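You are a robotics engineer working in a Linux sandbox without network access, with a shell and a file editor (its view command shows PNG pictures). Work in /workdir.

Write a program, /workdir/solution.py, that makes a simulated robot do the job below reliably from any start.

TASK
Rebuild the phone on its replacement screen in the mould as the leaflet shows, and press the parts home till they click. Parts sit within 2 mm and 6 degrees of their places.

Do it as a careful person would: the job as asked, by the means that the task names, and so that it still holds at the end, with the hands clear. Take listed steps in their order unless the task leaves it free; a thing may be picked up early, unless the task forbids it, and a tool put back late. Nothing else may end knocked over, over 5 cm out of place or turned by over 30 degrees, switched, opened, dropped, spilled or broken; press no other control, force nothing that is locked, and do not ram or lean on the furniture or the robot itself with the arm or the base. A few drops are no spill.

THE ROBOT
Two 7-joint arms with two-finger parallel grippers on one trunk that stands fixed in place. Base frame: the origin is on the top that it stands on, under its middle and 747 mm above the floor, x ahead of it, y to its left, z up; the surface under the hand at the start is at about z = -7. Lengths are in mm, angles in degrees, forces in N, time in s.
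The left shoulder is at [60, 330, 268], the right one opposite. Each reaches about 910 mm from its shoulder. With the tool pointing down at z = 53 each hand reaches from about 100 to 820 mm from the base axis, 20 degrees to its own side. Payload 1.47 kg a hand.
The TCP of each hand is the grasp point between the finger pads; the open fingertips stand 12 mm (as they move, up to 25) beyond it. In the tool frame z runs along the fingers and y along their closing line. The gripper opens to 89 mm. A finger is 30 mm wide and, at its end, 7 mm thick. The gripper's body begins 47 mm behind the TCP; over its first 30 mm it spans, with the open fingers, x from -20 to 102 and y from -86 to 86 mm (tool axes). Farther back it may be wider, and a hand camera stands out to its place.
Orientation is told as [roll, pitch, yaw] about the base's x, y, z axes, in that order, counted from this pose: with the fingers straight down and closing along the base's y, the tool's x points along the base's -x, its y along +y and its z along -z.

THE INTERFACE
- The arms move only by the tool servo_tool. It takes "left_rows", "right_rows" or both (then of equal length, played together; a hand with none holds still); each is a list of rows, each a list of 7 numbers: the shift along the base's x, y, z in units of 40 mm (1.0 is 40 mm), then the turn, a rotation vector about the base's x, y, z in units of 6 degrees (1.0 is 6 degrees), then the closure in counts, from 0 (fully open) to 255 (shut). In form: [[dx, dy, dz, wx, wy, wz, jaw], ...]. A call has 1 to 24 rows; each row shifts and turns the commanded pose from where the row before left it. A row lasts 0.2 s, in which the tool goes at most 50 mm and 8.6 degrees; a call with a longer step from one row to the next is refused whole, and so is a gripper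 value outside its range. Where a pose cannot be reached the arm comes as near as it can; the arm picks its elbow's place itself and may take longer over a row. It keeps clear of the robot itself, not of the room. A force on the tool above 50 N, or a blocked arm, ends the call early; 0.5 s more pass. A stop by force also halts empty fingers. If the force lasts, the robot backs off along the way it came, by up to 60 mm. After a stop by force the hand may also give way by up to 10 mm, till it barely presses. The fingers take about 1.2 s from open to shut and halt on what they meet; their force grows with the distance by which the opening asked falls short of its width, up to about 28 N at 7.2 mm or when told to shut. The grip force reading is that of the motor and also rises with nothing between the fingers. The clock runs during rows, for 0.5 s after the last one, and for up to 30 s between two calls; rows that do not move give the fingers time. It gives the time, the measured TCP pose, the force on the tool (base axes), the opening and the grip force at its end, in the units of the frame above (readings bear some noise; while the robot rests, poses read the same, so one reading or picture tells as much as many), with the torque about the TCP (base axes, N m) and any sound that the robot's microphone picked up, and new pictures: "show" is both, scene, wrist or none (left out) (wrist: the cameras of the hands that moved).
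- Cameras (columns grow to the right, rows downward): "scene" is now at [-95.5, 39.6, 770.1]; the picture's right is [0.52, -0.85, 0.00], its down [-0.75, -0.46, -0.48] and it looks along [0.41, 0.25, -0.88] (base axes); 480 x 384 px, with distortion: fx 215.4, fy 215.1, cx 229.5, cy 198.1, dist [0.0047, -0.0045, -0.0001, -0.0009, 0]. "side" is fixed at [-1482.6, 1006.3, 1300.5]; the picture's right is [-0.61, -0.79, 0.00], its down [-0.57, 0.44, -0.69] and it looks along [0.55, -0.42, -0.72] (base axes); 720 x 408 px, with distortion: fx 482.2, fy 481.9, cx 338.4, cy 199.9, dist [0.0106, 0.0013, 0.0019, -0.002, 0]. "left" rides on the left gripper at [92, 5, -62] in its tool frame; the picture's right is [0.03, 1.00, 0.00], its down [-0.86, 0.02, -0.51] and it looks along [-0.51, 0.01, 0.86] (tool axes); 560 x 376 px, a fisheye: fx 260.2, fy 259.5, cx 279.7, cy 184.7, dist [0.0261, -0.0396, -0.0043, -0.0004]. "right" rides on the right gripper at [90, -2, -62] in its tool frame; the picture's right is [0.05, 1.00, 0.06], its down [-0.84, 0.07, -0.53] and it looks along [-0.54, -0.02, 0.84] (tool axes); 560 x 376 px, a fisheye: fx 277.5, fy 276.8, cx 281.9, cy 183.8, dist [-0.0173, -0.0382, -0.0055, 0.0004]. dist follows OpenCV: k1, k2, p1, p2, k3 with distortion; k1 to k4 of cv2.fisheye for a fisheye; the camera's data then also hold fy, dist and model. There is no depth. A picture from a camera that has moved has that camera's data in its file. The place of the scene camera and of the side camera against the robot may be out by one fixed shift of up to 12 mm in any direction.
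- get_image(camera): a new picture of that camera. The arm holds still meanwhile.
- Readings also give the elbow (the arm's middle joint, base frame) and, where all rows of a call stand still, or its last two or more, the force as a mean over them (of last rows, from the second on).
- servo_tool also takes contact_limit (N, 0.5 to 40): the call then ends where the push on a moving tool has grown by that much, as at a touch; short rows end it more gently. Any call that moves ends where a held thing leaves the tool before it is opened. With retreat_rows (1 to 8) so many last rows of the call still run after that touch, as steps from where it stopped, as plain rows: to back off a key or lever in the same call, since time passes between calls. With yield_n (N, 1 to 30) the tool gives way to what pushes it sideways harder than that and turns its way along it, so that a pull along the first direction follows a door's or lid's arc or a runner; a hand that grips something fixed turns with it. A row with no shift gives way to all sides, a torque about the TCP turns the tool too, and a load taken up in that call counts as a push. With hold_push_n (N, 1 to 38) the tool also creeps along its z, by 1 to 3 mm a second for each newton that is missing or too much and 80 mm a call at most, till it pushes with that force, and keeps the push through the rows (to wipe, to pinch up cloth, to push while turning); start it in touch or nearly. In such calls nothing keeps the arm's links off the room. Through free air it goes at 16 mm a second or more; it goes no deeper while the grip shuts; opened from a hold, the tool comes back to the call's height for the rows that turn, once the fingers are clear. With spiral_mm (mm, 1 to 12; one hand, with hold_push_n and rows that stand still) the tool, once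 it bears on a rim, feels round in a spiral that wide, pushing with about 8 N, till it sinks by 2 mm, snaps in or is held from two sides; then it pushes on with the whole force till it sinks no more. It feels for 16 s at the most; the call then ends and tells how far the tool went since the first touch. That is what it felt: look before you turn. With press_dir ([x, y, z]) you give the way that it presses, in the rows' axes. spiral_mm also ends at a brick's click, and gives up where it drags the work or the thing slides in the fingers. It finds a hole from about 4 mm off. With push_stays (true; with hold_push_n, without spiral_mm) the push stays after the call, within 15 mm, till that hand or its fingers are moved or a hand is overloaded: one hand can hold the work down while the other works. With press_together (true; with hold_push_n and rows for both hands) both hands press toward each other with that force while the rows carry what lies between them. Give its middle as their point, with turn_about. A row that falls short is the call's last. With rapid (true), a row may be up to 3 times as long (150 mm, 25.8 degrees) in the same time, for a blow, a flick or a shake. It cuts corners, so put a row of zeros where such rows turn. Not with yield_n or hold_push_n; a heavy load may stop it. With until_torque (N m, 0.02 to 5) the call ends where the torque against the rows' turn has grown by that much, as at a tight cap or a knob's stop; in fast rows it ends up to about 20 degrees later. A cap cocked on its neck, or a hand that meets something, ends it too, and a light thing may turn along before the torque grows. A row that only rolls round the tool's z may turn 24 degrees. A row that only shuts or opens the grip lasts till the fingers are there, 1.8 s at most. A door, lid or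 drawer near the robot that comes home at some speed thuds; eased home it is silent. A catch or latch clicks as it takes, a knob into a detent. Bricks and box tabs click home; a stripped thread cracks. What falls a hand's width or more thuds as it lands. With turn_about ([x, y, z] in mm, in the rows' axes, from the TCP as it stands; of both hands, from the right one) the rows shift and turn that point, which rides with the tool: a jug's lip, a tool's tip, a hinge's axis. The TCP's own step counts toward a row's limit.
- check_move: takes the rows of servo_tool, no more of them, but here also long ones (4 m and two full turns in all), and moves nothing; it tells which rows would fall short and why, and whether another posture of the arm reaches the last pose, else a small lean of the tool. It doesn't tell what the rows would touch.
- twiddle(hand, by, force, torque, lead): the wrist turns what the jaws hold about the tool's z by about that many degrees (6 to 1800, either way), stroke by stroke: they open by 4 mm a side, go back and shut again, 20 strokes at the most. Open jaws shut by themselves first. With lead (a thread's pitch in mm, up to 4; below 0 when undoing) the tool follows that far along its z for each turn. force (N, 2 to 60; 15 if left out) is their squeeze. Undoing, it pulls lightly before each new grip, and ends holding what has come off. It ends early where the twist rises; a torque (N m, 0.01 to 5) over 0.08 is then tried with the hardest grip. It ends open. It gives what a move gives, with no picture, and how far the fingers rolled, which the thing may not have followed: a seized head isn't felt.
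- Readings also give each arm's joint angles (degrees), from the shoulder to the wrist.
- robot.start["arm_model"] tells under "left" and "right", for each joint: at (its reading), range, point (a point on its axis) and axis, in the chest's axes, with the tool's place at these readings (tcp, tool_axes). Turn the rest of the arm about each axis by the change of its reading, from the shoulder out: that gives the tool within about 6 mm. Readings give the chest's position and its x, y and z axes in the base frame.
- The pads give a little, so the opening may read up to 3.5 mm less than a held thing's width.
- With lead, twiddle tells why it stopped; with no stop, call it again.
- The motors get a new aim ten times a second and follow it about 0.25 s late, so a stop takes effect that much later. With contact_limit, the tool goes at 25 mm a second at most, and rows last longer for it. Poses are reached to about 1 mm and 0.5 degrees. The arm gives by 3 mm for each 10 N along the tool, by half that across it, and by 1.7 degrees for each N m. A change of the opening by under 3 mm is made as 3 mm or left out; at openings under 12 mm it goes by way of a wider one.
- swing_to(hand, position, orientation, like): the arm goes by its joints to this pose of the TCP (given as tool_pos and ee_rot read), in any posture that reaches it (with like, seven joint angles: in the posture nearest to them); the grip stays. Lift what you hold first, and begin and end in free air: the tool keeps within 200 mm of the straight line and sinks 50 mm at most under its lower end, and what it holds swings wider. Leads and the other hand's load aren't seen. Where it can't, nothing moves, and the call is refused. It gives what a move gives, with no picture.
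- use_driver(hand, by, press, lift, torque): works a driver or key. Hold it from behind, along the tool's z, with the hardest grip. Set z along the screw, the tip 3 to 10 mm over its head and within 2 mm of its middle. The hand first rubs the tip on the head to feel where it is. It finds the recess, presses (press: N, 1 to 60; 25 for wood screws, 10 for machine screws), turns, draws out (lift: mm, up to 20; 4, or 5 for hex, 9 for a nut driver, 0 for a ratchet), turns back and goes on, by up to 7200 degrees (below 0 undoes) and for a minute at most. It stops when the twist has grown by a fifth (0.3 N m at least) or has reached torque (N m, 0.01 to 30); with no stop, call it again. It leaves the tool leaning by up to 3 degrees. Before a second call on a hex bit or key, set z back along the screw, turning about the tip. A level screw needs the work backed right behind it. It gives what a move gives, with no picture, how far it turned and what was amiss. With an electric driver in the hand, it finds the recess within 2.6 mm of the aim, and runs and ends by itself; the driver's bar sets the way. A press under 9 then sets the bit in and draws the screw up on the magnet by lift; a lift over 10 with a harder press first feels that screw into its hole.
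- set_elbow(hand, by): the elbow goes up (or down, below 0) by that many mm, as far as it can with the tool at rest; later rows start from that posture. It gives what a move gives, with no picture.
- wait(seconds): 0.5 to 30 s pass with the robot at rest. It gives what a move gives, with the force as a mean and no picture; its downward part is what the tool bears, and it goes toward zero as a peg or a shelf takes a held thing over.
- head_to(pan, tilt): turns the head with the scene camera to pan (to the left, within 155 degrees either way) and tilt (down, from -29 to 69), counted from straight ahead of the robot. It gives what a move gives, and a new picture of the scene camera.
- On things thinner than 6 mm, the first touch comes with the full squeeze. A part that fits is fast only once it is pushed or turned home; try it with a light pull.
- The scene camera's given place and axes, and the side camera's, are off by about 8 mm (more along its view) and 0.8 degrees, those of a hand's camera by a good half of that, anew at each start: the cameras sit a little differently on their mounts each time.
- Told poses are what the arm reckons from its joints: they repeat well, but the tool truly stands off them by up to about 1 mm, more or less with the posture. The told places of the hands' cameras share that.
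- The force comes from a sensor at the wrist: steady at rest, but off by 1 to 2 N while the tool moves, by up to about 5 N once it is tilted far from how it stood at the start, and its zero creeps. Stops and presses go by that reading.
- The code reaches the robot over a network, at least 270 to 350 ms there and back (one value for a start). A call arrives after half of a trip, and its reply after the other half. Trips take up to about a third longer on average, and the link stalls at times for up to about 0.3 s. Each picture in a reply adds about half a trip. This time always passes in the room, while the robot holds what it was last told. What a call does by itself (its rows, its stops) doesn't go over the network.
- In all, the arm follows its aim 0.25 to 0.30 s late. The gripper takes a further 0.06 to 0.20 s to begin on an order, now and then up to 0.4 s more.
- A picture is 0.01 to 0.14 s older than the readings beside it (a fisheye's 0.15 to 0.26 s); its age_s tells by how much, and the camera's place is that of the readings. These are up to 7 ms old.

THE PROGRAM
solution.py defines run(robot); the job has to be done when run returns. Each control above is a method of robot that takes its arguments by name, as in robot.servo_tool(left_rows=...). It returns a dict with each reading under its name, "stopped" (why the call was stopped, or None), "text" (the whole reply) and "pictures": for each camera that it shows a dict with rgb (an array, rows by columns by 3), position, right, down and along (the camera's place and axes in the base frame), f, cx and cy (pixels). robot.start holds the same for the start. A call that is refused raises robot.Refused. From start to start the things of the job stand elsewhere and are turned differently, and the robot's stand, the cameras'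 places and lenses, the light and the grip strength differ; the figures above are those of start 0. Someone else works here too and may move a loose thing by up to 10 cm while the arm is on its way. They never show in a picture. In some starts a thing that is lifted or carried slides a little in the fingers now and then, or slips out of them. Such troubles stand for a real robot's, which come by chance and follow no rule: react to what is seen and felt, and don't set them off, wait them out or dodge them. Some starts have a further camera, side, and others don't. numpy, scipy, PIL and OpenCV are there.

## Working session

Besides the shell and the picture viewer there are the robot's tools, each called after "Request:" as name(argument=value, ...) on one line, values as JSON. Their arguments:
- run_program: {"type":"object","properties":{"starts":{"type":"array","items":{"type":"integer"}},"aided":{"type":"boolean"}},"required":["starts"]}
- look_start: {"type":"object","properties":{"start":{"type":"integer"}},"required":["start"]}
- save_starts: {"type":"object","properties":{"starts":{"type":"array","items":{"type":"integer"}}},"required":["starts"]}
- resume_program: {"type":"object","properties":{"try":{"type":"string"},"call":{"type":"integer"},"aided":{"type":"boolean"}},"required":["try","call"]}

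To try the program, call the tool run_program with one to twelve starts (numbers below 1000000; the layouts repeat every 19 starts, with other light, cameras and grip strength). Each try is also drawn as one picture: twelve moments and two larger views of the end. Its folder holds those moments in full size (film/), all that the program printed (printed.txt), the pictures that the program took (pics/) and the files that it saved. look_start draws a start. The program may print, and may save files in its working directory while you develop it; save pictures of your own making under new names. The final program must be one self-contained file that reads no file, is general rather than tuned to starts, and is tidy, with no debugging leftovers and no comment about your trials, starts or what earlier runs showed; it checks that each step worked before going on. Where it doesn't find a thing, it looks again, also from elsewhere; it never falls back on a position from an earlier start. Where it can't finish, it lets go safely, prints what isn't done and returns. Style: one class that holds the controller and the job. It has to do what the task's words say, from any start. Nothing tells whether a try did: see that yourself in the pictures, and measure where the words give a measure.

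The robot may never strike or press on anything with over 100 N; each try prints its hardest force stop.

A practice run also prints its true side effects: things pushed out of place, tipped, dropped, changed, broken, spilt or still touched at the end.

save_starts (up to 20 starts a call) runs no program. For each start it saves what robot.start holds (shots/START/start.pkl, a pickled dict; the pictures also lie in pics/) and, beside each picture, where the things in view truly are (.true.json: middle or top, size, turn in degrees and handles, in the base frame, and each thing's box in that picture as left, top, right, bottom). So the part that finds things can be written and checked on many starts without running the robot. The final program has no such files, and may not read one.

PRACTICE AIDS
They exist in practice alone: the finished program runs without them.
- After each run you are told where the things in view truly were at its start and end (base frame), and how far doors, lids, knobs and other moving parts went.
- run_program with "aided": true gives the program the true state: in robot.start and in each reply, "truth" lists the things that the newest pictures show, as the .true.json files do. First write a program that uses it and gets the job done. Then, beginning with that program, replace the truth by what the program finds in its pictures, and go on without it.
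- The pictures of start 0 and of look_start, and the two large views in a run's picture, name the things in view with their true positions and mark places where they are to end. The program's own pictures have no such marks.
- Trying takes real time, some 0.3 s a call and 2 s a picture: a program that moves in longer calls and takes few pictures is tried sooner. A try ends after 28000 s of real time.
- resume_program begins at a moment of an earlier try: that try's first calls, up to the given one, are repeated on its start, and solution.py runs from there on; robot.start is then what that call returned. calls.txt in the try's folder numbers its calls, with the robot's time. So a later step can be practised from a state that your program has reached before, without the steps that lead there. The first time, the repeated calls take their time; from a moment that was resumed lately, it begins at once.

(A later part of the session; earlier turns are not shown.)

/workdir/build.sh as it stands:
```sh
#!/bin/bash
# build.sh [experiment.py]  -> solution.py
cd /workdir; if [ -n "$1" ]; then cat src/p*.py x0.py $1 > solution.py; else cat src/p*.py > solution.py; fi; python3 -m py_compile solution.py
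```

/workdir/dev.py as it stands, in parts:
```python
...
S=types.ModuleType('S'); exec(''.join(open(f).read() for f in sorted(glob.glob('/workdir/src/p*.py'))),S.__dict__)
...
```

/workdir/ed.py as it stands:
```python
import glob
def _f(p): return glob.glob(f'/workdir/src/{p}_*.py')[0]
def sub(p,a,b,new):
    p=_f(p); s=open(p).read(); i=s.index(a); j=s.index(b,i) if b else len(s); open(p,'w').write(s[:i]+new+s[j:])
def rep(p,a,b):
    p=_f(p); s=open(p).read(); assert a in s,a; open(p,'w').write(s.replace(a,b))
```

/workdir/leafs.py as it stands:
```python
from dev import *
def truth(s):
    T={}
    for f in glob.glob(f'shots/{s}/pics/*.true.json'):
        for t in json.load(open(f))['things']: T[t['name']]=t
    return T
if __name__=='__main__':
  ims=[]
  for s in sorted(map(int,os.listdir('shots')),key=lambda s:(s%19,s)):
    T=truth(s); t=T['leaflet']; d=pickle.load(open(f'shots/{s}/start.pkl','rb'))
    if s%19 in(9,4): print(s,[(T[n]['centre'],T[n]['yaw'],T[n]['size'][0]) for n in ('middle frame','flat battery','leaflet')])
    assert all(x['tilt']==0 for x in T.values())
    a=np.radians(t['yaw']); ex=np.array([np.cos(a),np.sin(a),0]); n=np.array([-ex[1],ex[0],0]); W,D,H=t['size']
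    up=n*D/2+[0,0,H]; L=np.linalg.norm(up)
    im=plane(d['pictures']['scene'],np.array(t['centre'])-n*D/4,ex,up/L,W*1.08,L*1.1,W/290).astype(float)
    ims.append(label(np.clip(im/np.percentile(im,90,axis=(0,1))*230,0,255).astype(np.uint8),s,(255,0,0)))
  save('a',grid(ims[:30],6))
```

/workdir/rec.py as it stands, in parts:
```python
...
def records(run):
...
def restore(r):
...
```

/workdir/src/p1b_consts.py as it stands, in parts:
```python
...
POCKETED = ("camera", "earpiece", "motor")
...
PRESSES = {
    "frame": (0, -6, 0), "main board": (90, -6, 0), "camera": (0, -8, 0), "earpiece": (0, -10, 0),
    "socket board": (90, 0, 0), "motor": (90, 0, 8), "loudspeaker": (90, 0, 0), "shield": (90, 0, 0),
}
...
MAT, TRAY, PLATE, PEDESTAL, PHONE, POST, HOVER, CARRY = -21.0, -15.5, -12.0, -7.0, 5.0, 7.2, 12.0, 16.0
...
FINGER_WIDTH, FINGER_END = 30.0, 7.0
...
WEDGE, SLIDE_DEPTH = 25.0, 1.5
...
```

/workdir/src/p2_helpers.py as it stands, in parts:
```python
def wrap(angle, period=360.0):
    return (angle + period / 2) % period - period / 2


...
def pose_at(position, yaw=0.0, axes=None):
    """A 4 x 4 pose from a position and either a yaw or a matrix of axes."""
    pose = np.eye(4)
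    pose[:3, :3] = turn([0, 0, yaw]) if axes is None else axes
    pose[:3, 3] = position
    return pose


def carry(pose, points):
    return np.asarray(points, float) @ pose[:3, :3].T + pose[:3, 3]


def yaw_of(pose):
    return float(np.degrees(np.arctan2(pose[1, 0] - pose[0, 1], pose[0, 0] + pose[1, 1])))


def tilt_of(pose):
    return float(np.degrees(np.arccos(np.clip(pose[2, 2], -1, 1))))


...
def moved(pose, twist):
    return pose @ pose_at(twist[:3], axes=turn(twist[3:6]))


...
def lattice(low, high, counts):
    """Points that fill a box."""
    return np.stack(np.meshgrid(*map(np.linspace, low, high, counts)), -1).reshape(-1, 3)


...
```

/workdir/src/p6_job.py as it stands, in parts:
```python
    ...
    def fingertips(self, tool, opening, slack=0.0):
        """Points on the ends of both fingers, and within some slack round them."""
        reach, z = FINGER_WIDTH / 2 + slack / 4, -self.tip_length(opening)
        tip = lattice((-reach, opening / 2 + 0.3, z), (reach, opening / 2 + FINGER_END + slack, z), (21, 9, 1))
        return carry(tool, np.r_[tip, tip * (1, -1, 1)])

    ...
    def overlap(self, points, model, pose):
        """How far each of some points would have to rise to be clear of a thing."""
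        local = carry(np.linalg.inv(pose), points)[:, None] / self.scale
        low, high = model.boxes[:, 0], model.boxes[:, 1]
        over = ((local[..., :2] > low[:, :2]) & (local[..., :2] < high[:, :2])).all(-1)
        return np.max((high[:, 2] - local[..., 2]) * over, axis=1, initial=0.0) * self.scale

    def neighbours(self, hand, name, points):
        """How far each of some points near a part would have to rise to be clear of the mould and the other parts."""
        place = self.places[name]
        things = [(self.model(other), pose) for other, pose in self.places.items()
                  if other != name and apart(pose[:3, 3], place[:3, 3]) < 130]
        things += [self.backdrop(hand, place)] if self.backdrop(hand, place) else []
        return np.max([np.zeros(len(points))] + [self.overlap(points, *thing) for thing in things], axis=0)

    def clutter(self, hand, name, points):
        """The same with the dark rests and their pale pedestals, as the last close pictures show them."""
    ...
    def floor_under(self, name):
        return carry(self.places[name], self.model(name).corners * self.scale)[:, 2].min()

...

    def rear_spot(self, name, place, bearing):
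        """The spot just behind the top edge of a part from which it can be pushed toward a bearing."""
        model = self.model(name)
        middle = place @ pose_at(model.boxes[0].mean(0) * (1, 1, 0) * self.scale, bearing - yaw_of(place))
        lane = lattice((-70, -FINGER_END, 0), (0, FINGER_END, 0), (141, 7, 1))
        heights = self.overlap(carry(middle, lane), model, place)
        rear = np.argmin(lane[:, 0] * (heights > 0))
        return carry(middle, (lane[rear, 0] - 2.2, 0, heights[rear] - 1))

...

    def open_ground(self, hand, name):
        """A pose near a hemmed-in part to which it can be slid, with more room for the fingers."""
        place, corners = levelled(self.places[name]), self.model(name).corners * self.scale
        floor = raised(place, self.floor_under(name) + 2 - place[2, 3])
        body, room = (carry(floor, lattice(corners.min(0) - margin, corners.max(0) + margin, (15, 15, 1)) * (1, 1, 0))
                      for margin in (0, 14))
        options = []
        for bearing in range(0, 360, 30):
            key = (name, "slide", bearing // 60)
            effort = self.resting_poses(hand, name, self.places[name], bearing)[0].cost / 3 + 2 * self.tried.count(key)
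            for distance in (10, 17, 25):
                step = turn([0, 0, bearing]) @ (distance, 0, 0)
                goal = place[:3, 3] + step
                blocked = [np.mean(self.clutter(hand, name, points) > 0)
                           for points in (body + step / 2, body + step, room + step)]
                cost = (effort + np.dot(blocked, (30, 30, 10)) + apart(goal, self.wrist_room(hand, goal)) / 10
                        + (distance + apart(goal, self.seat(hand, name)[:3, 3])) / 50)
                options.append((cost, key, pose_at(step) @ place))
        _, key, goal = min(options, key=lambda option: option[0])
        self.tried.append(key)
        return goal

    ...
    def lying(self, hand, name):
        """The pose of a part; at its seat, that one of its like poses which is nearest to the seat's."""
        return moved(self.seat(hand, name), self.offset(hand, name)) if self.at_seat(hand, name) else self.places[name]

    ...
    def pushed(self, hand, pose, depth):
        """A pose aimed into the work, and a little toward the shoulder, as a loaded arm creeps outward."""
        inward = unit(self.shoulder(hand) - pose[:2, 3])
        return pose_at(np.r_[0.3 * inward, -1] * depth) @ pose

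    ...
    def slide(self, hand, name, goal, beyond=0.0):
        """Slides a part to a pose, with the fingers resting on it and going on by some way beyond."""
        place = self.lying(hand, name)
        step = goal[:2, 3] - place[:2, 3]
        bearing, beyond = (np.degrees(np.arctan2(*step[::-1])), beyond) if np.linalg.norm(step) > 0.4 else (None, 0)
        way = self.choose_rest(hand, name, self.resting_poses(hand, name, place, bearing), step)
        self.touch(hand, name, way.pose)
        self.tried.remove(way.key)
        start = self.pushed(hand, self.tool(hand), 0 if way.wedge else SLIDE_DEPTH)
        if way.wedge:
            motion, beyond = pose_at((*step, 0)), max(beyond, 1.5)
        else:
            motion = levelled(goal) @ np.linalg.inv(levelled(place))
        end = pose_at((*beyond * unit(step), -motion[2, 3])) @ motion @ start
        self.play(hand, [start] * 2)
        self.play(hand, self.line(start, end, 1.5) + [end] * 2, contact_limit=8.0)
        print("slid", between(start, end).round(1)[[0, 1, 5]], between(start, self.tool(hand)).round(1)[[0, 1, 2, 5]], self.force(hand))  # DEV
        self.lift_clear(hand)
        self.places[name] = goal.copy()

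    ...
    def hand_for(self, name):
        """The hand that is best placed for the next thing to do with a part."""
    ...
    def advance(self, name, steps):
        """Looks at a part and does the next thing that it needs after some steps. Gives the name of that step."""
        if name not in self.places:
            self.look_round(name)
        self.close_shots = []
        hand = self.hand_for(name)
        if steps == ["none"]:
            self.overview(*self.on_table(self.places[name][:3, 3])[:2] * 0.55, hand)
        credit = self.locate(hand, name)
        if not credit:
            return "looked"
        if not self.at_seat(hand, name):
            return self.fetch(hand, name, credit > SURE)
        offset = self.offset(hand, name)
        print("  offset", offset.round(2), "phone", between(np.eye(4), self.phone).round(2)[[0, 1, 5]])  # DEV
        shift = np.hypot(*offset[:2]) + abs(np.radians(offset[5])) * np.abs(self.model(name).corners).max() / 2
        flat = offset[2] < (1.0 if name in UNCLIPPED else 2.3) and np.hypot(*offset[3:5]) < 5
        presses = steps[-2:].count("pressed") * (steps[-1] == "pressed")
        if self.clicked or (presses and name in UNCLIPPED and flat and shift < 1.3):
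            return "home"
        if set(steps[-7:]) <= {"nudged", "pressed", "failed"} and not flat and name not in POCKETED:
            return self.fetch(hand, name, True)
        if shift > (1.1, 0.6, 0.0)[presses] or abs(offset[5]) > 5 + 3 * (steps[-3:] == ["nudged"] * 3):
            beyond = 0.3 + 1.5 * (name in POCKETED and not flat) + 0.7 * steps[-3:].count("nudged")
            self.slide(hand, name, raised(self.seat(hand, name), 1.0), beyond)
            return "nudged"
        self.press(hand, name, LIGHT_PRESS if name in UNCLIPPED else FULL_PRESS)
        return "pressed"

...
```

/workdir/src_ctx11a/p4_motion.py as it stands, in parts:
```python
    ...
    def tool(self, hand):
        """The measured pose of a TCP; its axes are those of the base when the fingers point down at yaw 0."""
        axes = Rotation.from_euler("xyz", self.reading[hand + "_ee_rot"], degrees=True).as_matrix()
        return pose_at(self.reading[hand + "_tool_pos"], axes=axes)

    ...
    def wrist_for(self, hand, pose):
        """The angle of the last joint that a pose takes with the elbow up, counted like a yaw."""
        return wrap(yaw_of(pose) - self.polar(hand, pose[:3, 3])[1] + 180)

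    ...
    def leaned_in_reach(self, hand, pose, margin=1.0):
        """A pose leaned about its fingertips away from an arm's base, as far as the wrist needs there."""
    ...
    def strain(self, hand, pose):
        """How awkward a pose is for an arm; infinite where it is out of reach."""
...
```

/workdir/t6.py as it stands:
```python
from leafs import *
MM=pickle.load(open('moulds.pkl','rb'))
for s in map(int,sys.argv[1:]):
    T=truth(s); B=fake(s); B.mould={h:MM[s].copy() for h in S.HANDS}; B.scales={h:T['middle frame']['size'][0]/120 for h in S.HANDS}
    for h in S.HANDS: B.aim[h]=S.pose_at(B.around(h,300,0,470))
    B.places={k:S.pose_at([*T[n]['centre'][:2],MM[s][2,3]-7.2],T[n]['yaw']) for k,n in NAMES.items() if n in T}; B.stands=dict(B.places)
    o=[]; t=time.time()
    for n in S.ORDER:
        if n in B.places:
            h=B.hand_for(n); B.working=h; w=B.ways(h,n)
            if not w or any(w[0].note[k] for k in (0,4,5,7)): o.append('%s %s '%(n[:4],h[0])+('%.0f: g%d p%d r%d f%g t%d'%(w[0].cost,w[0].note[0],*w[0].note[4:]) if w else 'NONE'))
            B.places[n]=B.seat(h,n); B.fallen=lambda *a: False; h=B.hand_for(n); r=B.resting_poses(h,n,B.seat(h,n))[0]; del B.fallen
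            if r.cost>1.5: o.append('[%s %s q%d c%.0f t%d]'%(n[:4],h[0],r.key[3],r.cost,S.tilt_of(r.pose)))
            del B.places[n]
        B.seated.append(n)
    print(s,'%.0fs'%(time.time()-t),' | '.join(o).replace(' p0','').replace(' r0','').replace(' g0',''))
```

View /workdir/v/a.png

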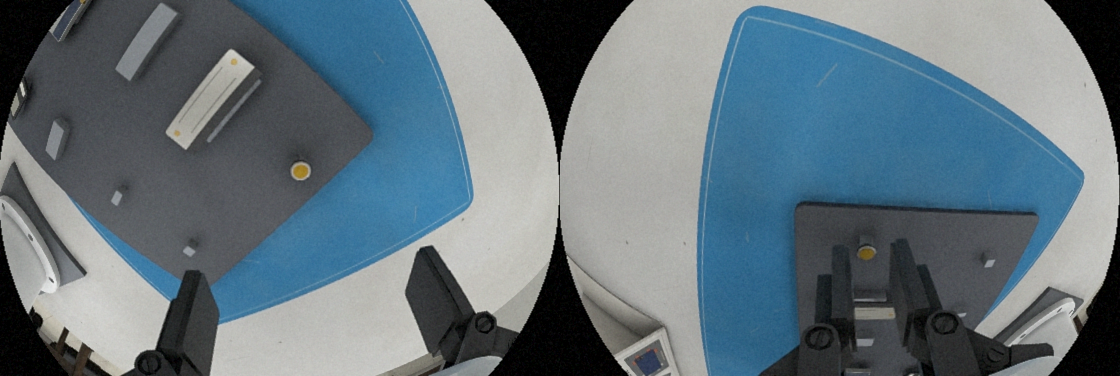

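```bash
cd /workdir && python3 - <<'E'
from ed import *
sub('p6',"    def rear_spot(","    def open_ground(",'''    def rear_spot(self, name, place, bearing, aside):
        """The spot just behind the top edge of a part from which it can be pushed toward a bearing."""
        model = self.model(name)
        middle = place @ pose_at(model.boxes[0].mean(0) * (1, 1, 0) * self.scale, bearing - yaw_of(place))
        lane = lattice((-70, aside - FINGER_END, 0), (0, aside + FINGER_END, 0), (141, 7, 1))
        heights = self.overlap(carry(middle, lane), model, place)
        rear = np.argmin(lane[:, 0] * (heights > 0))
        return carry(middle, (lane[rear, 0] - 2.2, aside, heights[rear] - 1))

    def rested(self, hand, pose, spot, on_edge):
        """A pose leaned into reach, with the lowest corner or edge of the shut fingers on a spot."""
        for _ in range(4):
            pose = self.leaned_in_reach(hand, pose, 7.0)
            tilt = tilt_of(pose)
            if on_edge and tilt > 1.5:
                pose = pose @ pose_at((0, 0, 0), wrap(np.degrees(np.arctan2(pose[2, 1], pose[2, 0])), 180))
            tips = self.fingertips(pose, 0)
            lowest = tips[tips[:, 2] <= tips[:, 2].min() + min(0.03 * tilt, 0.3)].mean(0)
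            pose[:3, 3] += (spot - lowest) * ((1, 1, 1) if tilt > 1.5 else (0, 0, 1))
        return pose

    def resting_poses(self, hand, name, place, bearing=None):
        """The ways in which the shut fingers can rest on a part and on nothing else, the best first.

        A corner of theirs would tip a small part, so leaning fingers lay an edge across it. To push a part toward
        a bearing they may lean on its rear edge, like a wedge, instead of on its top.
        """
        yaw, x, y = PRESSES.get(name, (0, 0, 0))
        model, at_seat, found = self.model(name), self.at_seat(self.working, name), []
        top = carry(place, np.r_[model.boxes[0].mean(0)[:2], model.corners[:, 2].max()] * self.scale)
        styles = [(top, yaw_of(place) + yaw + 90 * quarter, 0 if at_seat else 18, quarter % 2) for quarter in range(4)]
        if bearing is not None:
            on_rest = abs(self.floor_under(name) - self.mould[hand][2, 3] - self.rest_rise - TRAY) < 2.5
            gain = 12 if on_rest else 4 if name in POCKETED or not at_seat else -1
            for aside in (0, -6, 6)[:3 if gain < 0 else 1]:
                rear, cost = self.rear_spot(name, place, bearing, aside), abs(aside) / 6 - gain
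                styles += [(rear, bearing + 180, WEDGE, cost), (rear, bearing, -WEDGE, cost + 1)]
        for number, (spot, heading, pitch, cost) in enumerate(styles):
            middle = carry(place, (x * self.scale, y * self.scale, 0)) if number in (0, 2) else spot
            key, wedge = (name, "rest", hand, number), number > 3
            pose = self.rested(hand, moved(pose_at(middle, heading), (0, 0, 0, 0, pitch, 0)), spot,
                               name in POCKETED and not pitch)
            rubbing = self.clutter(hand, name, self.fingertips(pose, 0, 0.5)).max()
            cost += self.strain(hand, pose) + 3 * min(rubbing, 6) + 15 * (wedge and tilt_of(pose) < WEDGE - 8)
            cost += 3 * self.tried.count(key) + 2 * self.tried.count((name, "nudge", wedge)) * (bearing is not None)
            found.append(SimpleNamespace(pose=pose, cost=cost, key=key, wedge=wedge))
        return sorted(found, key=lambda way: way.cost)

''')
rep('p6',"""        start = self.pushed(hand, self.tool(hand), 0 if way.wedge else SLIDE_DEPTH)
""","""        depth = 0 if way.wedge else SLIDE_DEPTH + min(self.tried.count((name, "nudge", False)), 2)
        self.tried.append((name, "nudge", way.wedge))
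        start = self.pushed(hand, self.tool(hand), depth)
""")
rep('p6',"""        if set(steps[-7:]) <= {"nudged", "pressed", "failed"} and not flat and name not in POCKETED:
""","""        stuck = set(steps[-7:]) <= {"nudged", "pressed", "failed"} and not flat
        if stuck and len(steps) % 3 == 0 and name not in POCKETED:
""")
E
cat > u77.py <<'E'
from rec import *
def setup(run,name,k):
    R=records(run); rs=[r for r in R if r['tag']=='locate' and r['name']==name]; r=rs[k]; B,shots=restore(r); B.places={name:r['pose']}; B.close_shots=[]; B.tried=[]; B.stands={name:rs[0]['pose']}; return B,r['hand']
def show(B,h,name,w):
    seat=B.seat(h,name); tips=B.fingertips(w.pose,0); loc=S.carry(np.linalg.inv(seat),tips[[168,188,357,377]]); loc=loc[np.argsort(loc[:,2])]
    return '%s q%d c%.1f t%.0f w%.0f %s clear %.1f'%(h[0],w.key[3],w.cost,S.tilt_of(w.pose),B.wrist_for(h,w.pose),loc[:2].round(1).tolist(),6-B.neighbours(h,name,tips-(0,0,6)).max())
for run in ('055_start2003','055_start2025','053_start1020','050_start1005','055_start1030'):
  for name in S.POCKETED:
    B,h=setup(run,name,-1); h=B.hand_for(name); print(run[9:],name[:3],show(B,h,name,B.resting_poses(h,name,B.seat(h,name))[0]))
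name='socket board'; B,h=setup('055_start2006',name,1); step=B.seat(h,name)[:2,3]-B.places[name][:2,3]
for k in range(6):
    w=B.resting_poses(h,name,B.lying(h,name),np.degrees(np.arctan2(*step[::-1])))[0]; print(show(B,h,name,w)); B.tried.append((name,'nudge',w.wedge))
E
python3 u77.py
```

```text
2003 cam r q0 c1.2 t10 w73 [[6.5, -2.7, 4.9], [-5.8, 4.0, 4.9]] clear 3.2
2003 ear r q2 c1.6 t13 w-110 [[6.0, -3.6, 2.9], [-6.0, 3.6, 2.9]] clear 1.3
2003 mot l q2 c3.2 t27 w-0 [[7.0, 0.1, 2.9], [-7.0, -0.1, 2.9]] clear 1.3
2025 cam r q0 c0.6 t5 w88 [[6.9, -1.6, 5.2], [-6.4, 3.0, 5.2]] clear 3.5
2025 ear r q0 c1.0 t9 w85 [[6.8, -1.7, 2.9], [-6.3, 3.1, 2.9]] clear 1.2
2025 mot l q2 c2.2 t18 w-0 [[6.9, 1.2, 3.0], [-6.9, -1.2, 3.0]] clear 1.3
1020 cam r q0 c0.5 t4 w58 [[5.6, -4.2, 5.2], [-4.6, 5.3, 5.2]] clear 3.5
1020 ear r q0 c2.7 t7 w54 [[5.4, -4.5, 3.0], [-4.4, 5.5, 3.0]] clear -0.5
1020 mot r q2 c2.9 t25 w-103 [[6.6, -2.3, 3.0], [-6.6, 2.3, 3.0]] clear 1.3
1005 cam r q0 c0.0 t0 w23 [[6.8, 7.0, 5.3], [6.8, -7.0, 5.3]] clear 3.1
1005 ear l q0 c3.7 t0 w117 [[4.8, 7.0, 3.1], [4.8, -7.0, 3.1]] clear -1.2
1005 mot l q2 c1.2 t10 w0 [[7.0, 0.2, 2.9], [-6.9, 1.3, 2.9]] clear 0.8
1030 cam r q0 c0.0 t0 w46 [[6.9, 7.0, 5.3], [-23.1, 7.0, 5.3]] clear 3.0
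1030 ear r q0 c0.0 t0 w44 [[-25.2, 7.0, 3.0], [4.8, 7.0, 3.0]] clear 0.8
1030 mot r q2 c0.0 t0 w-57 [[7.0, 23.1, 3.0], [-7.0, 23.1, 3.0]] clear 0.9
l q2 c1.5 t12 w-9 [[-7.8, 0.7, 3.1], [6.2, 0.7, 3.6]] clear 3.1
l q2 c3.5 t12 w-9 [[-7.8, 0.7, 3.1], [6.2, 0.7, 3.6]] clear 3.1
l q6 c5.0 t25 w-113 [[-14.7, 3.7, 2.6], [-17.1, -10.1, 2.6]] clear 1.8
l q2 c5.5 t12 w-9 [[-7.8, 0.7, 3.1], [6.2, 0.7, 3.6]] clear 3.1
l q6 c7.0 t25 w-113 [[-14.7, 3.7, 2.6], [-17.1, -10.1, 2.6]] clear 1.8
l q2 c7.5 t12 w-9 [[-7.8, 0.7, 3.1], [6.2, 0.7, 3.6]] clear 3.1
```

```bash
cd /workdir && python3 smoke.py | cut -c1-70 && python3 t6.py 13 && ./build.sh
```

```text
053_start1034 main board 0 -> laid in | locate main board left {0: np.
053_start1034 camera 1 -> pressed | locate camera right {0: np.float64
053_start1034 camera 3 -> pressed | locate camera right {0: np.float64
053_start1031 camera 1 -> nudged | locate camera right {0: np.float64(
053_start1034 camera 8 -> looked | locate camera right {0: np.float64(
053_start1030 motor 0 -> the fingers missed the motor | locate motor r
053_start1030 motor 2 -> laid in | locate motor right 180 {0: np.float
053_start1031 motor 0 -> looked | locate motor left {0: np.float64(0.0
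053_start1031 motor 0 -> laid in | locate motor left 180 {0: np.float6
13 26s scre l 10: g2 p12 f5.2 t16 | [scre l q2 c2 t20] | fram l 10: g2 p-9 f8 t15 | [fram l q2 c2 t20] | main l 8: f12.2 t12 | [main l q2 c2 t15] | came r 4: f5.5 t3 | earp r 5: p3 f4 t7 | sock l 10: f15.4 t19 | [sock l q2 c3 t24] | moto l 9: p-3 f6.8 t28 | [moto l q2 c4 t30] | loud l 8: g1 f6.7 t19 | [loud l q2 c3 t24] | batt l 8: f11.2 t17 | [batt l q0 c3 t21] | shie l 6: f6 t13 | [shie l q2 c2 t15] | cove l 9: g2 p9 f7.6 t15 | [cove l q2 c2 t20]
```

Request:
run_program(starts=[2003,2022,2079,2098,2006,2044,2008,1030], aided=true)

```text
start 2003: the program ran to its end; ended at 1608 s after 608 calls; force stops 0; side effects: none; picture: runs/056_start2003/film.png
truly, at the start (base frame, mm): replacement screen middle [223.0, 601.0, 16.0], turned -1.0 degrees; small earpiece middle [144.0, 4.0, 16.0], turned 74.0 degrees; coin motor middle [144.0, -55.0, 16.0], turned 76.0 degrees; middle frame middle [220.0, 517.0, 17.0], turned -23.0 degrees; green main board middle [236.0, 28.0, 15.0], turned -103.0 degrees; square camera middle [239.0, -63.0, 17.0], turned -77.0 degrees; blue socket board middle [143.0, 126.0, 15.0], turned -74.0 degrees; black loudspeaker middle [144.0, 62.0, 16.0], turned 81.0 degrees; flat battery middle [241.0, 113.0, 16.0], turned 114.0 degrees; steel shield middle [239.0, -16.0, 15.0], turned 100.0 degrees; blue rear cover middle [231.0, 686.0, 14.0], turned 179.0 degrees; leaflet middle [464.0, 172.0, 142.0], turned -100.0 degrees; shell rest middle [227.0, 603.0, 7.0], turned -93.0 degrees; component rest middle [190.0, 37.0, 7.0], turned -89.0 degrees
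truly, at the end (base frame, mm): replacement screen middle [197.0, 283.0, 21.0], turned -92.0 degrees; middle frame middle [197.0, 283.0, 24.0], turned -92.0 degrees; green main board middle [195.0, 244.0, 25.0], turned -93.0 degrees; square camera middle [211.0, 234.0, 26.0], turned -93.0 degrees; blue socket board middle [143.0, 126.0, 15.0], turned -74.0 degrees; black loudspeaker middle [144.0, 62.0, 16.0], turned 81.0 degrees; flat battery middle [241.0, 113.0, 16.0], turned 114.0 degrees; steel shield middle [240.0, -16.0, 15.0], turned 100.0 degrees; blue rear cover middle [231.0, 686.0, 14.0], turned 179.0 degrees
Trying again: the camera is no longer seen where it was.
Stopped: the camera would not go home. Not done: camera, earpiece, socket board, motor, loudspeaker, battery, shield, cover.
END 1607.4 3

start 2022: the program ran to its end; ended at 1491 s after 502 calls; force stops 0; side effects: none; picture: runs/056_start2022/film.png
truly, at the start (base frame, mm): replacement screen middle [223.0, 601.0, 16.0], turned -1.0 degrees; small earpiece middle [144.0, 4.0, 16.0], turned 74.0 degrees; coin motor middle [144.0, -55.0, 16.0], turned 76.0 degrees; middle frame middle [220.0, 517.0, 17.0], turned -23.0 degrees; green main board middle [236.0, 28.0, 15.0], turned -103.0 degrees; square camera middle [239.0, -63.0, 17.0], turned -77.0 degrees; blue socket board middle [143.0, 126.0, 15.0], turned -74.0 degrees; black loudspeaker middle [144.0, 62.0, 16.0], turned 81.0 degrees; flat battery middle [241.0, 113.0, 16.0], turned 114.0 degrees; steel shield middle [239.0, -16.0, 15.0], turned 100.0 degrees; blue rear cover middle [231.0, 686.0, 14.0], turned 179.0 degrees; leaflet middle [464.0, 172.0, 142.0], turned -100.0 degrees; component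 rest middle [190.0, 37.0, 7.0], turned -89.0 degrees; shell rest middle [227.0, 603.0, 7.0], turned -93.0 degrees
truly, at the end (base frame, mm): replacement screen middle [197.0, 283.0, 21.0], turned -92.0 degrees; middle frame middle [197.0, 283.0, 24.0], turned -92.0 degrees; green main board middle [196.0, 244.0, 25.0], turned -93.0 degrees; blue socket board middle [204.0, 328.0, 25.0], turned -94.0 degrees; flat battery middle [197.0, 290.0, 27.0], turned -91.0 degrees; steel shield middle [196.0, 250.0, 27.0], turned -91.0 degrees; blue rear cover middle [197.0, 283.0, 28.0], turned -92.0 degrees; leaflet middle [464.0, 172.0, 142.0], turned -100.0 degrees
END 1490.9 11

start 2079: the program ran to its end; ended at 1613 s after 540 calls; force stops 0; side effects: none; picture: runs/056_start2079/film.png
truly, at the start (base frame, mm): replacement screen middle [223.0, 601.0, 16.0], turned -1.0 degrees; middle frame middle [220.0, 517.0, 17.0], turned -23.0 degrees; green main board middle [236.0, 28.0, 15.0], turned -103.0 degrees; square camera middle [239.0, -63.0, 17.0], turned -77.0 degrees; blue socket board middle [143.0, 126.0, 15.0], turned -74.0 degrees; black loudspeaker middle [144.0, 62.0, 16.0], turned 81.0 degrees; flat battery middle [241.0, 113.0, 16.0], turned 114.0 degrees; steel shield middle [239.0, -16.0, 15.0], turned 100.0 degrees; blue rear cover middle [231.0, 686.0, 14.0], turned 179.0 degrees; leaflet middle [464.0, 172.0, 142.0], turned -100.0 degrees; component rest middle [190.0, 37.0, 7.0], turned -89.0 degrees; shell rest middle [227.0, 603.0, 7.0], turned -93.0 degrees
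truly, at the end (base frame, mm): replacement screen middle [197.0, 283.0, 21.0], turned -92.0 degrees; middle frame middle [197.0, 283.0, 24.0], turned -92.0 degrees; flat battery middle [197.0, 290.0, 26.0], turned -92.0 degrees; steel shield middle [196.0, 250.0, 27.0], turned -91.0 degrees; blue rear cover middle [197.0, 283.0, 28.0], turned -91.0 degrees; leaflet middle [464.0, 172.0, 142.0], turned -100.0 degrees
Trying again: the fingers missed the socket board.
END 1612.9 11

start 2098: the program ran to its end; ended at 1561 s after 540 calls; force stops 0; side effects: none; picture: runs/056_start2098/film.png
truly, at the start (base frame, mm): replacement screen middle [223.0, 601.0, 16.0], turned -1.0 degrees; small earpiece middle [144.0, 4.0, 16.0], turned 74.0 degrees; coin motor middle [144.0, -55.0, 16.0], turned 76.0 degrees; middle frame middle [220.0, 517.0, 17.0], turned -23.0 degrees; green main board middle [236.0, 28.0, 15.0], turned -103.0 degrees; square camera middle [239.0, -63.0, 17.0], turned -77.0 degrees; blue socket board middle [143.0, 126.0, 15.0], turned -74.0 degrees; black loudspeaker middle [144.0, 62.0, 16.0], turned 81.0 degrees; flat battery middle [241.0, 113.0, 16.0], turned 114.0 degrees; steel shield middle [239.0, -16.0, 15.0], turned 100.0 degrees; blue rear cover middle [231.0, 686.0, 14.0], turned 179.0 degrees; leaflet middle [464.0, 172.0, 142.0], turned -100.0 degrees; shell rest middle [227.0, 603.0, 7.0], turned -93.0 degrees; component rest middle [190.0, 37.0, 7.0], turned -89.0 degrees
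truly, at the end (base frame, mm): replacement screen middle [197.0, 283.0, 21.0], turned -92.0 degrees; middle frame middle [197.0, 283.0, 24.0], turned -92.0 degrees; green main board middle [196.0, 244.0, 25.0], turned -93.0 degrees; blue socket board middle [204.0, 328.0, 25.0], turned -91.0 degrees; flat battery middle [197.0, 289.0, 26.0], turned -92.0 degrees; steel shield middle [196.0, 250.0, 27.0], turned -92.0 degrees; blue rear cover middle [197.0, 283.0, 28.0], turned -91.0 degrees; leaflet middle [464.0, 172.0, 142.0], turned -100.0 degrees
END 1561.0 11

start 2006: the program ran to its end; ended at 1613 s after 574 calls; force stops 0; side effects: none; picture: runs/056_start2006/film.png
truly, at the start (base frame, mm): replacement screen middle [253.0, 457.0, 9.0], turned 7.0 degrees; middle frame middle [250.0, 540.0, 9.0], turned 2.0 degrees; green main board middle [225.0, 28.0, 8.0], turned -97.0 degrees; square camera middle [195.0, -68.0, 10.0], turned -106.0 degrees; blue socket board middle [161.0, 100.0, 8.0], turned 48.0 degrees; black loudspeaker middle [180.0, 157.0, 9.0], turned 94.0 degrees; flat battery middle [260.0, 117.0, 9.0], turned 65.0 degrees; steel shield middle [215.0, -17.0, 8.0], turned 59.0 degrees; blue rear cover middle [240.0, 636.0, 6.0], turned 8.0 degrees; leaflet middle [492.0, 313.0, 125.0], turned -85.0 degrees; component rest middle [190.0, 51.0, 0.0], turned -109.0 degrees; shell rest middle [247.0, 542.0, 0.0], turned -84.0 degrees
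truly, at the end (base frame, mm): replacement screen middle [231.0, 311.0, 16.0], turned -89.0 degrees; middle frame middle [231.0, 311.0, 19.0], turned -89.0 degrees; green main board middle [232.0, 271.0, 20.0], turned -89.0 degrees; black loudspeaker middle [236.0, 359.0, 22.0], turned -88.0 degrees; flat battery middle [231.0, 318.0, 21.0], turned -89.0 degrees; steel shield middle [232.0, 277.0, 22.0], turned -88.0 degrees; blue rear cover middle [231.0, 311.0, 23.0], turned -90.0 degrees; leaflet middle [492.0, 313.0, 125.0], turned -85.0 degrees
Trying again: the fingers missed the cover.
END 1613.2 11

start 2044: the program ran to its end; ended at 1408 s after 474 calls; force stops 0; side effects: none; picture: runs/056_start2044/film.png
truly, at the start (base frame, mm): replacement screen middle [253.0, 457.0, 9.0], turned 7.0 degrees; small earpiece middle [138.0, 30.0, 9.0], turned 52.0 degrees; coin motor middle [117.0, -31.0, 9.0], turned 90.0 degrees; middle frame middle [250.0, 540.0, 9.0], turned 2.0 degrees; green main board middle [225.0, 28.0, 8.0], turned -97.0 degrees; square camera middle [195.0, -68.0, 10.0], turned -106.0 degrees; blue socket board middle [161.0, 100.0, 8.0], turned 48.0 degrees; black loudspeaker middle [180.0, 157.0, 9.0], turned 94.0 degrees; flat battery middle [260.0, 117.0, 9.0], turned 65.0 degrees; steel shield middle [215.0, -17.0, 8.0], turned 59.0 degrees; blue rear cover middle [240.0, 636.0, 6.0], turned 8.0 degrees; leaflet middle [492.0, 313.0, 125.0], turned -85.0 degrees; shell rest middle [247.0, 542.0, 0.0], turned -84.0 degrees; component rest middle [190.0, 51.0, 0.0], turned -109.0 degrees
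truly, at the end (base frame, mm): replacement screen middle [231.0, 312.0, 16.0], turned -89.0 degrees; middle frame middle [231.0, 312.0, 19.0], turned -89.0 degrees; green main board middle [232.0, 271.0, 20.0], turned -88.0 degrees; blue socket board middle [237.0, 359.0, 20.0], turned -89.0 degrees; black loudspeaker middle [237.0, 359.0, 22.0], turned -89.0 degrees; flat battery middle [231.0, 318.0, 21.0], turned -89.0 degrees; steel shield middle [232.0, 278.0, 22.0], turned -89.0 degrees; blue rear cover middle [231.0, 312.0, 23.0], turned -89.0 degrees; leaflet middle [492.0, 313.0, 125.0], turned -85.0 degrees
END 1407.4 11

start 2008: the program ran to its end; ended at 1825 s after 608 calls; force stops 0; side effects: none; picture: runs/056_start2008/film.png
truly, at the start (base frame, mm): replacement screen middle [257.0, 383.0, 6.0], turned -7.0 degrees; small earpiece middle [219.0, -52.0, 8.0], turned -85.0 degrees; coin motor middle [224.0, -108.0, 8.0], turned -71.0 degrees; middle frame middle [234.0, 484.0, 7.0], turned 17.0 degrees; green main board middle [298.0, -17.0, 8.0], turned -85.0 degrees; square camera middle [305.0, -113.0, 9.0], turned -63.0 degrees; blue socket board middle [210.0, 68.0, 8.0], turned -67.0 degrees; black loudspeaker middle [211.0, 10.0, 8.0], turned -74.0 degrees; flat battery middle [292.0, 70.0, 9.0], turned -90.0 degrees; steel shield middle [303.0, -67.0, 8.0], turned 86.0 degrees; blue rear cover middle [207.0, 578.0, 4.0], turned -164.0 degrees; leaflet middle [470.0, 100.0, 118.0], turned -86.0 degrees; component rest middle [257.0, -15.0, -1.0], turned -85.0 degrees; shell rest middle [234.0, 479.0, -2.0], turned -76.0 degrees
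truly, at the end (base frame, mm): replacement screen middle [186.0, 232.0, 14.0], turned -93.0 degrees; middle frame middle [186.0, 232.0, 17.0], turned -93.0 degrees; green main board middle [184.0, 191.0, 18.0], turned -93.0 degrees; blue socket board middle [195.0, 279.0, 18.0], turned -92.0 degrees; black loudspeaker middle [195.0, 279.0, 20.0], turned -94.0 degrees; flat battery middle [187.0, 239.0, 20.0], turned -92.0 degrees; steel shield middle [185.0, 197.0, 20.0], turned -96.0 degrees; blue rear cover middle [186.0, 232.0, 21.0], turned -93.0 degrees; leaflet middle [470.0, 100.0, 118.0], turned -86.0 degrees
Trying again: the fingers missed the shield.
END 1824.8 11

start 1030: the program ran to its end; ended at 1540 s after 539 calls; force stops 0; side effects: none; picture: runs/056_start1030/film.png
truly, at the start (base frame, mm): replacement screen middle [232.0, 170.0, 10.0], turned -33.0 degrees; small earpiece middle [253.0, -349.0, 11.0], turned -68.0 degrees; coin motor middle [357.0, -380.0, 12.0], turned -81.0 degrees; middle frame middle [281.0, 247.0, 11.0], turned 148.0 degrees; green main board middle [321.0, -297.0, 11.0], turned -79.0 degrees; square camera middle [275.0, -398.0, 12.0], turned -78.0 degrees; blue socket board middle [226.0, -289.0, 11.0], turned -89.0 degrees; black loudspeaker middle [209.0, -240.0, 11.0], turned 90.0 degrees; flat battery middle [286.0, -211.0, 12.0], turned -72.0 degrees; steel shield middle [334.0, -332.0, 11.0], turned -68.0 degrees; blue rear cover middle [325.0, 328.0, 8.0], turned 157.0 degrees; leaflet middle [560.0, 37.0, 124.0], turned -87.0 degrees; component rest middle [280.0, -303.0, 3.0], turned -68.0 degrees; shell rest middle [278.0, 246.0, 2.0], turned -121.0 degrees; battery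 carton middle [550.0, 370.0, 95.0], turned -87.0 degrees; battery carton middle [550.0, 380.0, 55.0], turned -93.0 degrees
truly, at the end (base frame, mm): replacement screen middle [251.0, -29.0, 18.0], turned -84.0 degrees; middle frame middle [251.0, -29.0, 21.0], turned -84.0 degrees; green main board middle [256.0, -70.0, 22.0], turned -83.0 degrees; blue socket board middle [252.0, 19.0, 22.0], turned -81.0 degrees; black loudspeaker middle [252.0, 19.0, 24.0], turned -83.0 degrees; flat battery middle [251.0, -23.0, 23.0], turned -83.0 degrees; steel shield middle [255.0, -64.0, 24.0], turned -84.0 degrees; blue rear cover middle [251.0, -29.0, 25.0], turned -84.0 degrees
END 1540.2 11
```

```bash
cd /workdir && cat lg.sh && N=70 W=190 ./lg.sh 056_start2003 camera ear
```

```text
#!/bin/bash
# lg.sh RUN [from-part] [to-part]   env W=width, N=max lines per part
f=$(ls -d /workdir/runs/$1)/log.txt
sed -E 's/ +\| [0-9.]+ (stopped: )?touch.*//; s/ +\| [0-9.]+ / |/; s/  +/ /g; s/\[ /[/g; s/ \]/]/g; s/off guess //; s/(^| |\[|-)0\./\1./g; s/locate [a-z ]*(l|r)(eft|ight)/L \1/; s/stopped in row [0-9]+ \([a-z]+ hand\): //; s/; the commanded.*//; s/ \(the readings.*//; s/Trying again/TA/; s/ phone \[[^]]*\]//; s/, /,/g; s/last look/ll/' $f | grep -v '^\s*$' | awk -v a="== $2" -v b="== $3" -v n=${N:-1000} 'BEGIN{p=(a=="== ")} /^==/{k=0} b!="== "&&index($0,b)==1{if(p)exit} a!="== "&&index($0,a)==1{p=1} p&&k++<n' | cut -c1-${W:-150}
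== camera 569.4
 L r {0: .91} 2 [.1 .6 1.3 -. . 57.7] z -6.14
 way right (0,0,0,180,0,0,5.7,6) 3.6 risk .0 r 321 583
 ll .85 1.0 [.15 .04 -.01] grip False [-.34 -.11 -.44] 10.2 10.5 [-1.5 -.9 .5] lifted 10.5 [.1 .1 .3]
 held .57 .64 [.13 .09 -.02 -. . .02] put 0 False [.11 .22 .58] fall 6.1
 L r {0: .86,90: .28,180: -.13} 18 [-.7 .4 .4 -. -. 174.8] z 4.79
 offset [-.07 .56 1.6 . . -5.19]
 rest ('right',4) -1.0 touch 25 .53 slid [-1.9 . -.] [-1.8 -.2 -.5 -.] [1.2 -.3 .5]
 L r {0: .88,90: -.17,180: .42} 6 [-.3 -.4 1.1 . . -7.8] z 5.3
 offset [-.29 -.08 2.11 . . -7.66]
 rest ('right',0) 1.2 touch 10 -.5 slid [.3 -1.5 7.5] [-.6 -1.6 1.4 7.9] [-.4 . 2.9]
 L r {0: .81,90: -.16,180: .34} 6 [-.2 .2 1.2 . . -6.2] z 5.43
 offset [-.29 .28 2.23 . . -6.17]
 rest ('right',5) 2.2 touch 25 -.57 slid [1.9 -. -.] [2.1 .8 .1 .] [1.1 1.3 1.6]
 L r {0: .85,90: -.19,180: .32} 6 [-.4 . 1.5 . -. -7.1] z 5.58
 offset [-.33 .17 2.39 . .01 -7.04]
 rest ('right',0) 1.2 touch 10 1.66 |heard: snap
pressed [. -1. 11.] [-.19 .09 .06] True
 L r {0: .71,90: .04,180: .36} 18 [2.2 3.9 -11.6 -3.8 -7.6 162.1] z -5.92
 way right (0,0,0,270,12,3,4.2,13) 19.5 risk 13.5 r 583 586
 ll .02 1.0 [.24 -. .02] TA: the camera is no longer seen where it was.
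 L r {0: .82,90: .33,180: .31} 18 [.8 4.4 10.6 . -. -70.6] z 4.7
 offset [-.29 .1 1.5 . .01 -5.35]
 rest ('right',0) 1.2 touch 10 -.83 slid [.1 -1.2 5.3] [.1 -.7 2.4 5.2] [-.4 .6 2.7]
 L r {0: .87,90: .07,180: .41} 6 [-.4 .4 .2 . -. -5.9] z 4.4
 offset [-.36 .32 1.2 . .01 -5.89]
 rest ('right',5) 4.3 touch 25 -.72 slid [1.8 . .] [1.6 -.2 -.1 -.] [1.3 .7 1.7]
 L r {0: .89,90: .01,180: .4} 6 [-.2 .3 .1 -. . -4.6] z 4.25
 offset [-.28 .34 1.06 . .01 -4.55]
 rest ('right',0) 1.2 touch 10 .42 pressed [-1. -3. 39.] [-.2 -.49 -.48] False
 wiggled False
 L r {0: .89,90: -.02,180: .42} 6 [-.4 .6 -.1 . -. -2.4] z 4.11
 offset [-.37 .59 .92 . .01 -7.12]
 rest ('right',0) 5.2 touch 10 -.42 slid [-.9 -3.2 7.] [-.8 -1.2 3.3 6.7] [1.5 .9 3.4]
 L r {0: .85,90: .01,180: .38} 6 [-.2 . .4 -. . -5.6] z 4.58
 offset [-.32 .18 1.38 . .01 -5.66]
 rest ('right',0) 1.2 touch 10 -.92 slid [.1 -1.3 5.6] [-.9 -. 3.3 5.1] [-1. -.9 4.6]
 L r {0: .88,90: -.09,180: .43} 6 [-.4 .5 -. . . -4.] z 4.26
 offset [-.33 .37 1.06 . .01 -3.99]
 rest ('right',2) 1.2 touch 10 .63 pressed [-1. -2. 39.] [.05 -.71 -.37] False
 wiggled False
 L r {0: .79,90: .05,180: .37} 6 [-.2 -.4 .6 -. . -4.] z 4.85
 offset [-.56 .15 1.65 . .01 -7.77]
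 rest ('right',5) 8.1 touch 28 -1.1 slid [2. .1 .] [2. -.1 -.6 .] [. 1.1 1.3]
 L r {0: .83,90: -.1,180: .39} 6 [-.6 .1 .5 . . -6.1] z 4.73
 offset [-.57 .2 1.53 . .01 -6.02]
 rest ('right',2) 9.2 touch 10 -1.03 slid [-.5 3.2 5.9] [.4 .5 3.6 6.] [. 1.5 3.2]
 L r {0: .8,90: .02,180: .37} 6 [-.4 .3 .6 . . -7.9] z 4.85
 offset [-.62 .24 1.65 . .01 -7.85]
 rest ('right',5) 9.8 touch 27 -1.09 slid [2.1 .1 .] [2.1 .2 -.2 .] [-.1 1.7 1.4]
 L r {0: .88,90: .05,180: .4} 6 [-.3 .5 .2 . . -4.1] z 4.27
 offset [-.26 .43 1.08 . .01 -4.19]
 rest ('right',0) 1.2 touch 10 .59 pressed [-1. -3. 38.] [-.36 -.28 -.41] False
 wiggled False
 L r {0: .86,90: .03,180: .39} 6 [-.1 . .2 . . -3.3] z 4.44
 offset [-.42 .37 1.25 . .01 -7.48]
 rest ('right',5) 10.3 touch 25 -.15 slid [2. . -.] [1.8 -.7 -.2 -.] [.5 .4 2.]
 L r {0: .86,90: -.04,180: .38} 6 [-.4 .1 .2 -. . -7.2] z 4.44
 offset [-.31 .4 1.24 . .01 -7.21]
 rest ('right',2) 11.2 touch 10 -.73 slid [.7 3.2 7.1] [.7 1.1 3.2 6.8] [1.7 . 3.1]
 L r {0: .85,90: -.14,180: .39} 6 [-.5 .5 .3 . . -4.9] z 4.52
 offset [-.46 .31 1.32 . .01 -4.86]
 rest ('right',0) 1.2 touch 10 .43 pressed [-. -2. 37.] [-.27 . -.47] False
 wiggled False
 L r {0: .79,90: .07,180: .34} 6 [-. -.1 .6 -. -. -3.8] z 5.17
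 offset [-.55 .19 1.97 . .01 -8.82]
 rest ('right',2) 13.2 touch 10 -1.4 slid [-.6 3.7 8.7] [.3 1.6 3.4 8.4] [.3 .8 3.1]
 L r {0: .76,90: .32,180: .36} 18 [-.3 .1 .7 -1.1 1. 157.3] z 4.93
 offset [-.46 .09 1.73 -.75 -.79 -22.75]
 rest ('right',5) 14.3 touch 29 -1.54 slid [1.9 .2 .] [2.6 -.1 -.1 .] [-.4 1.2 1.8]
```

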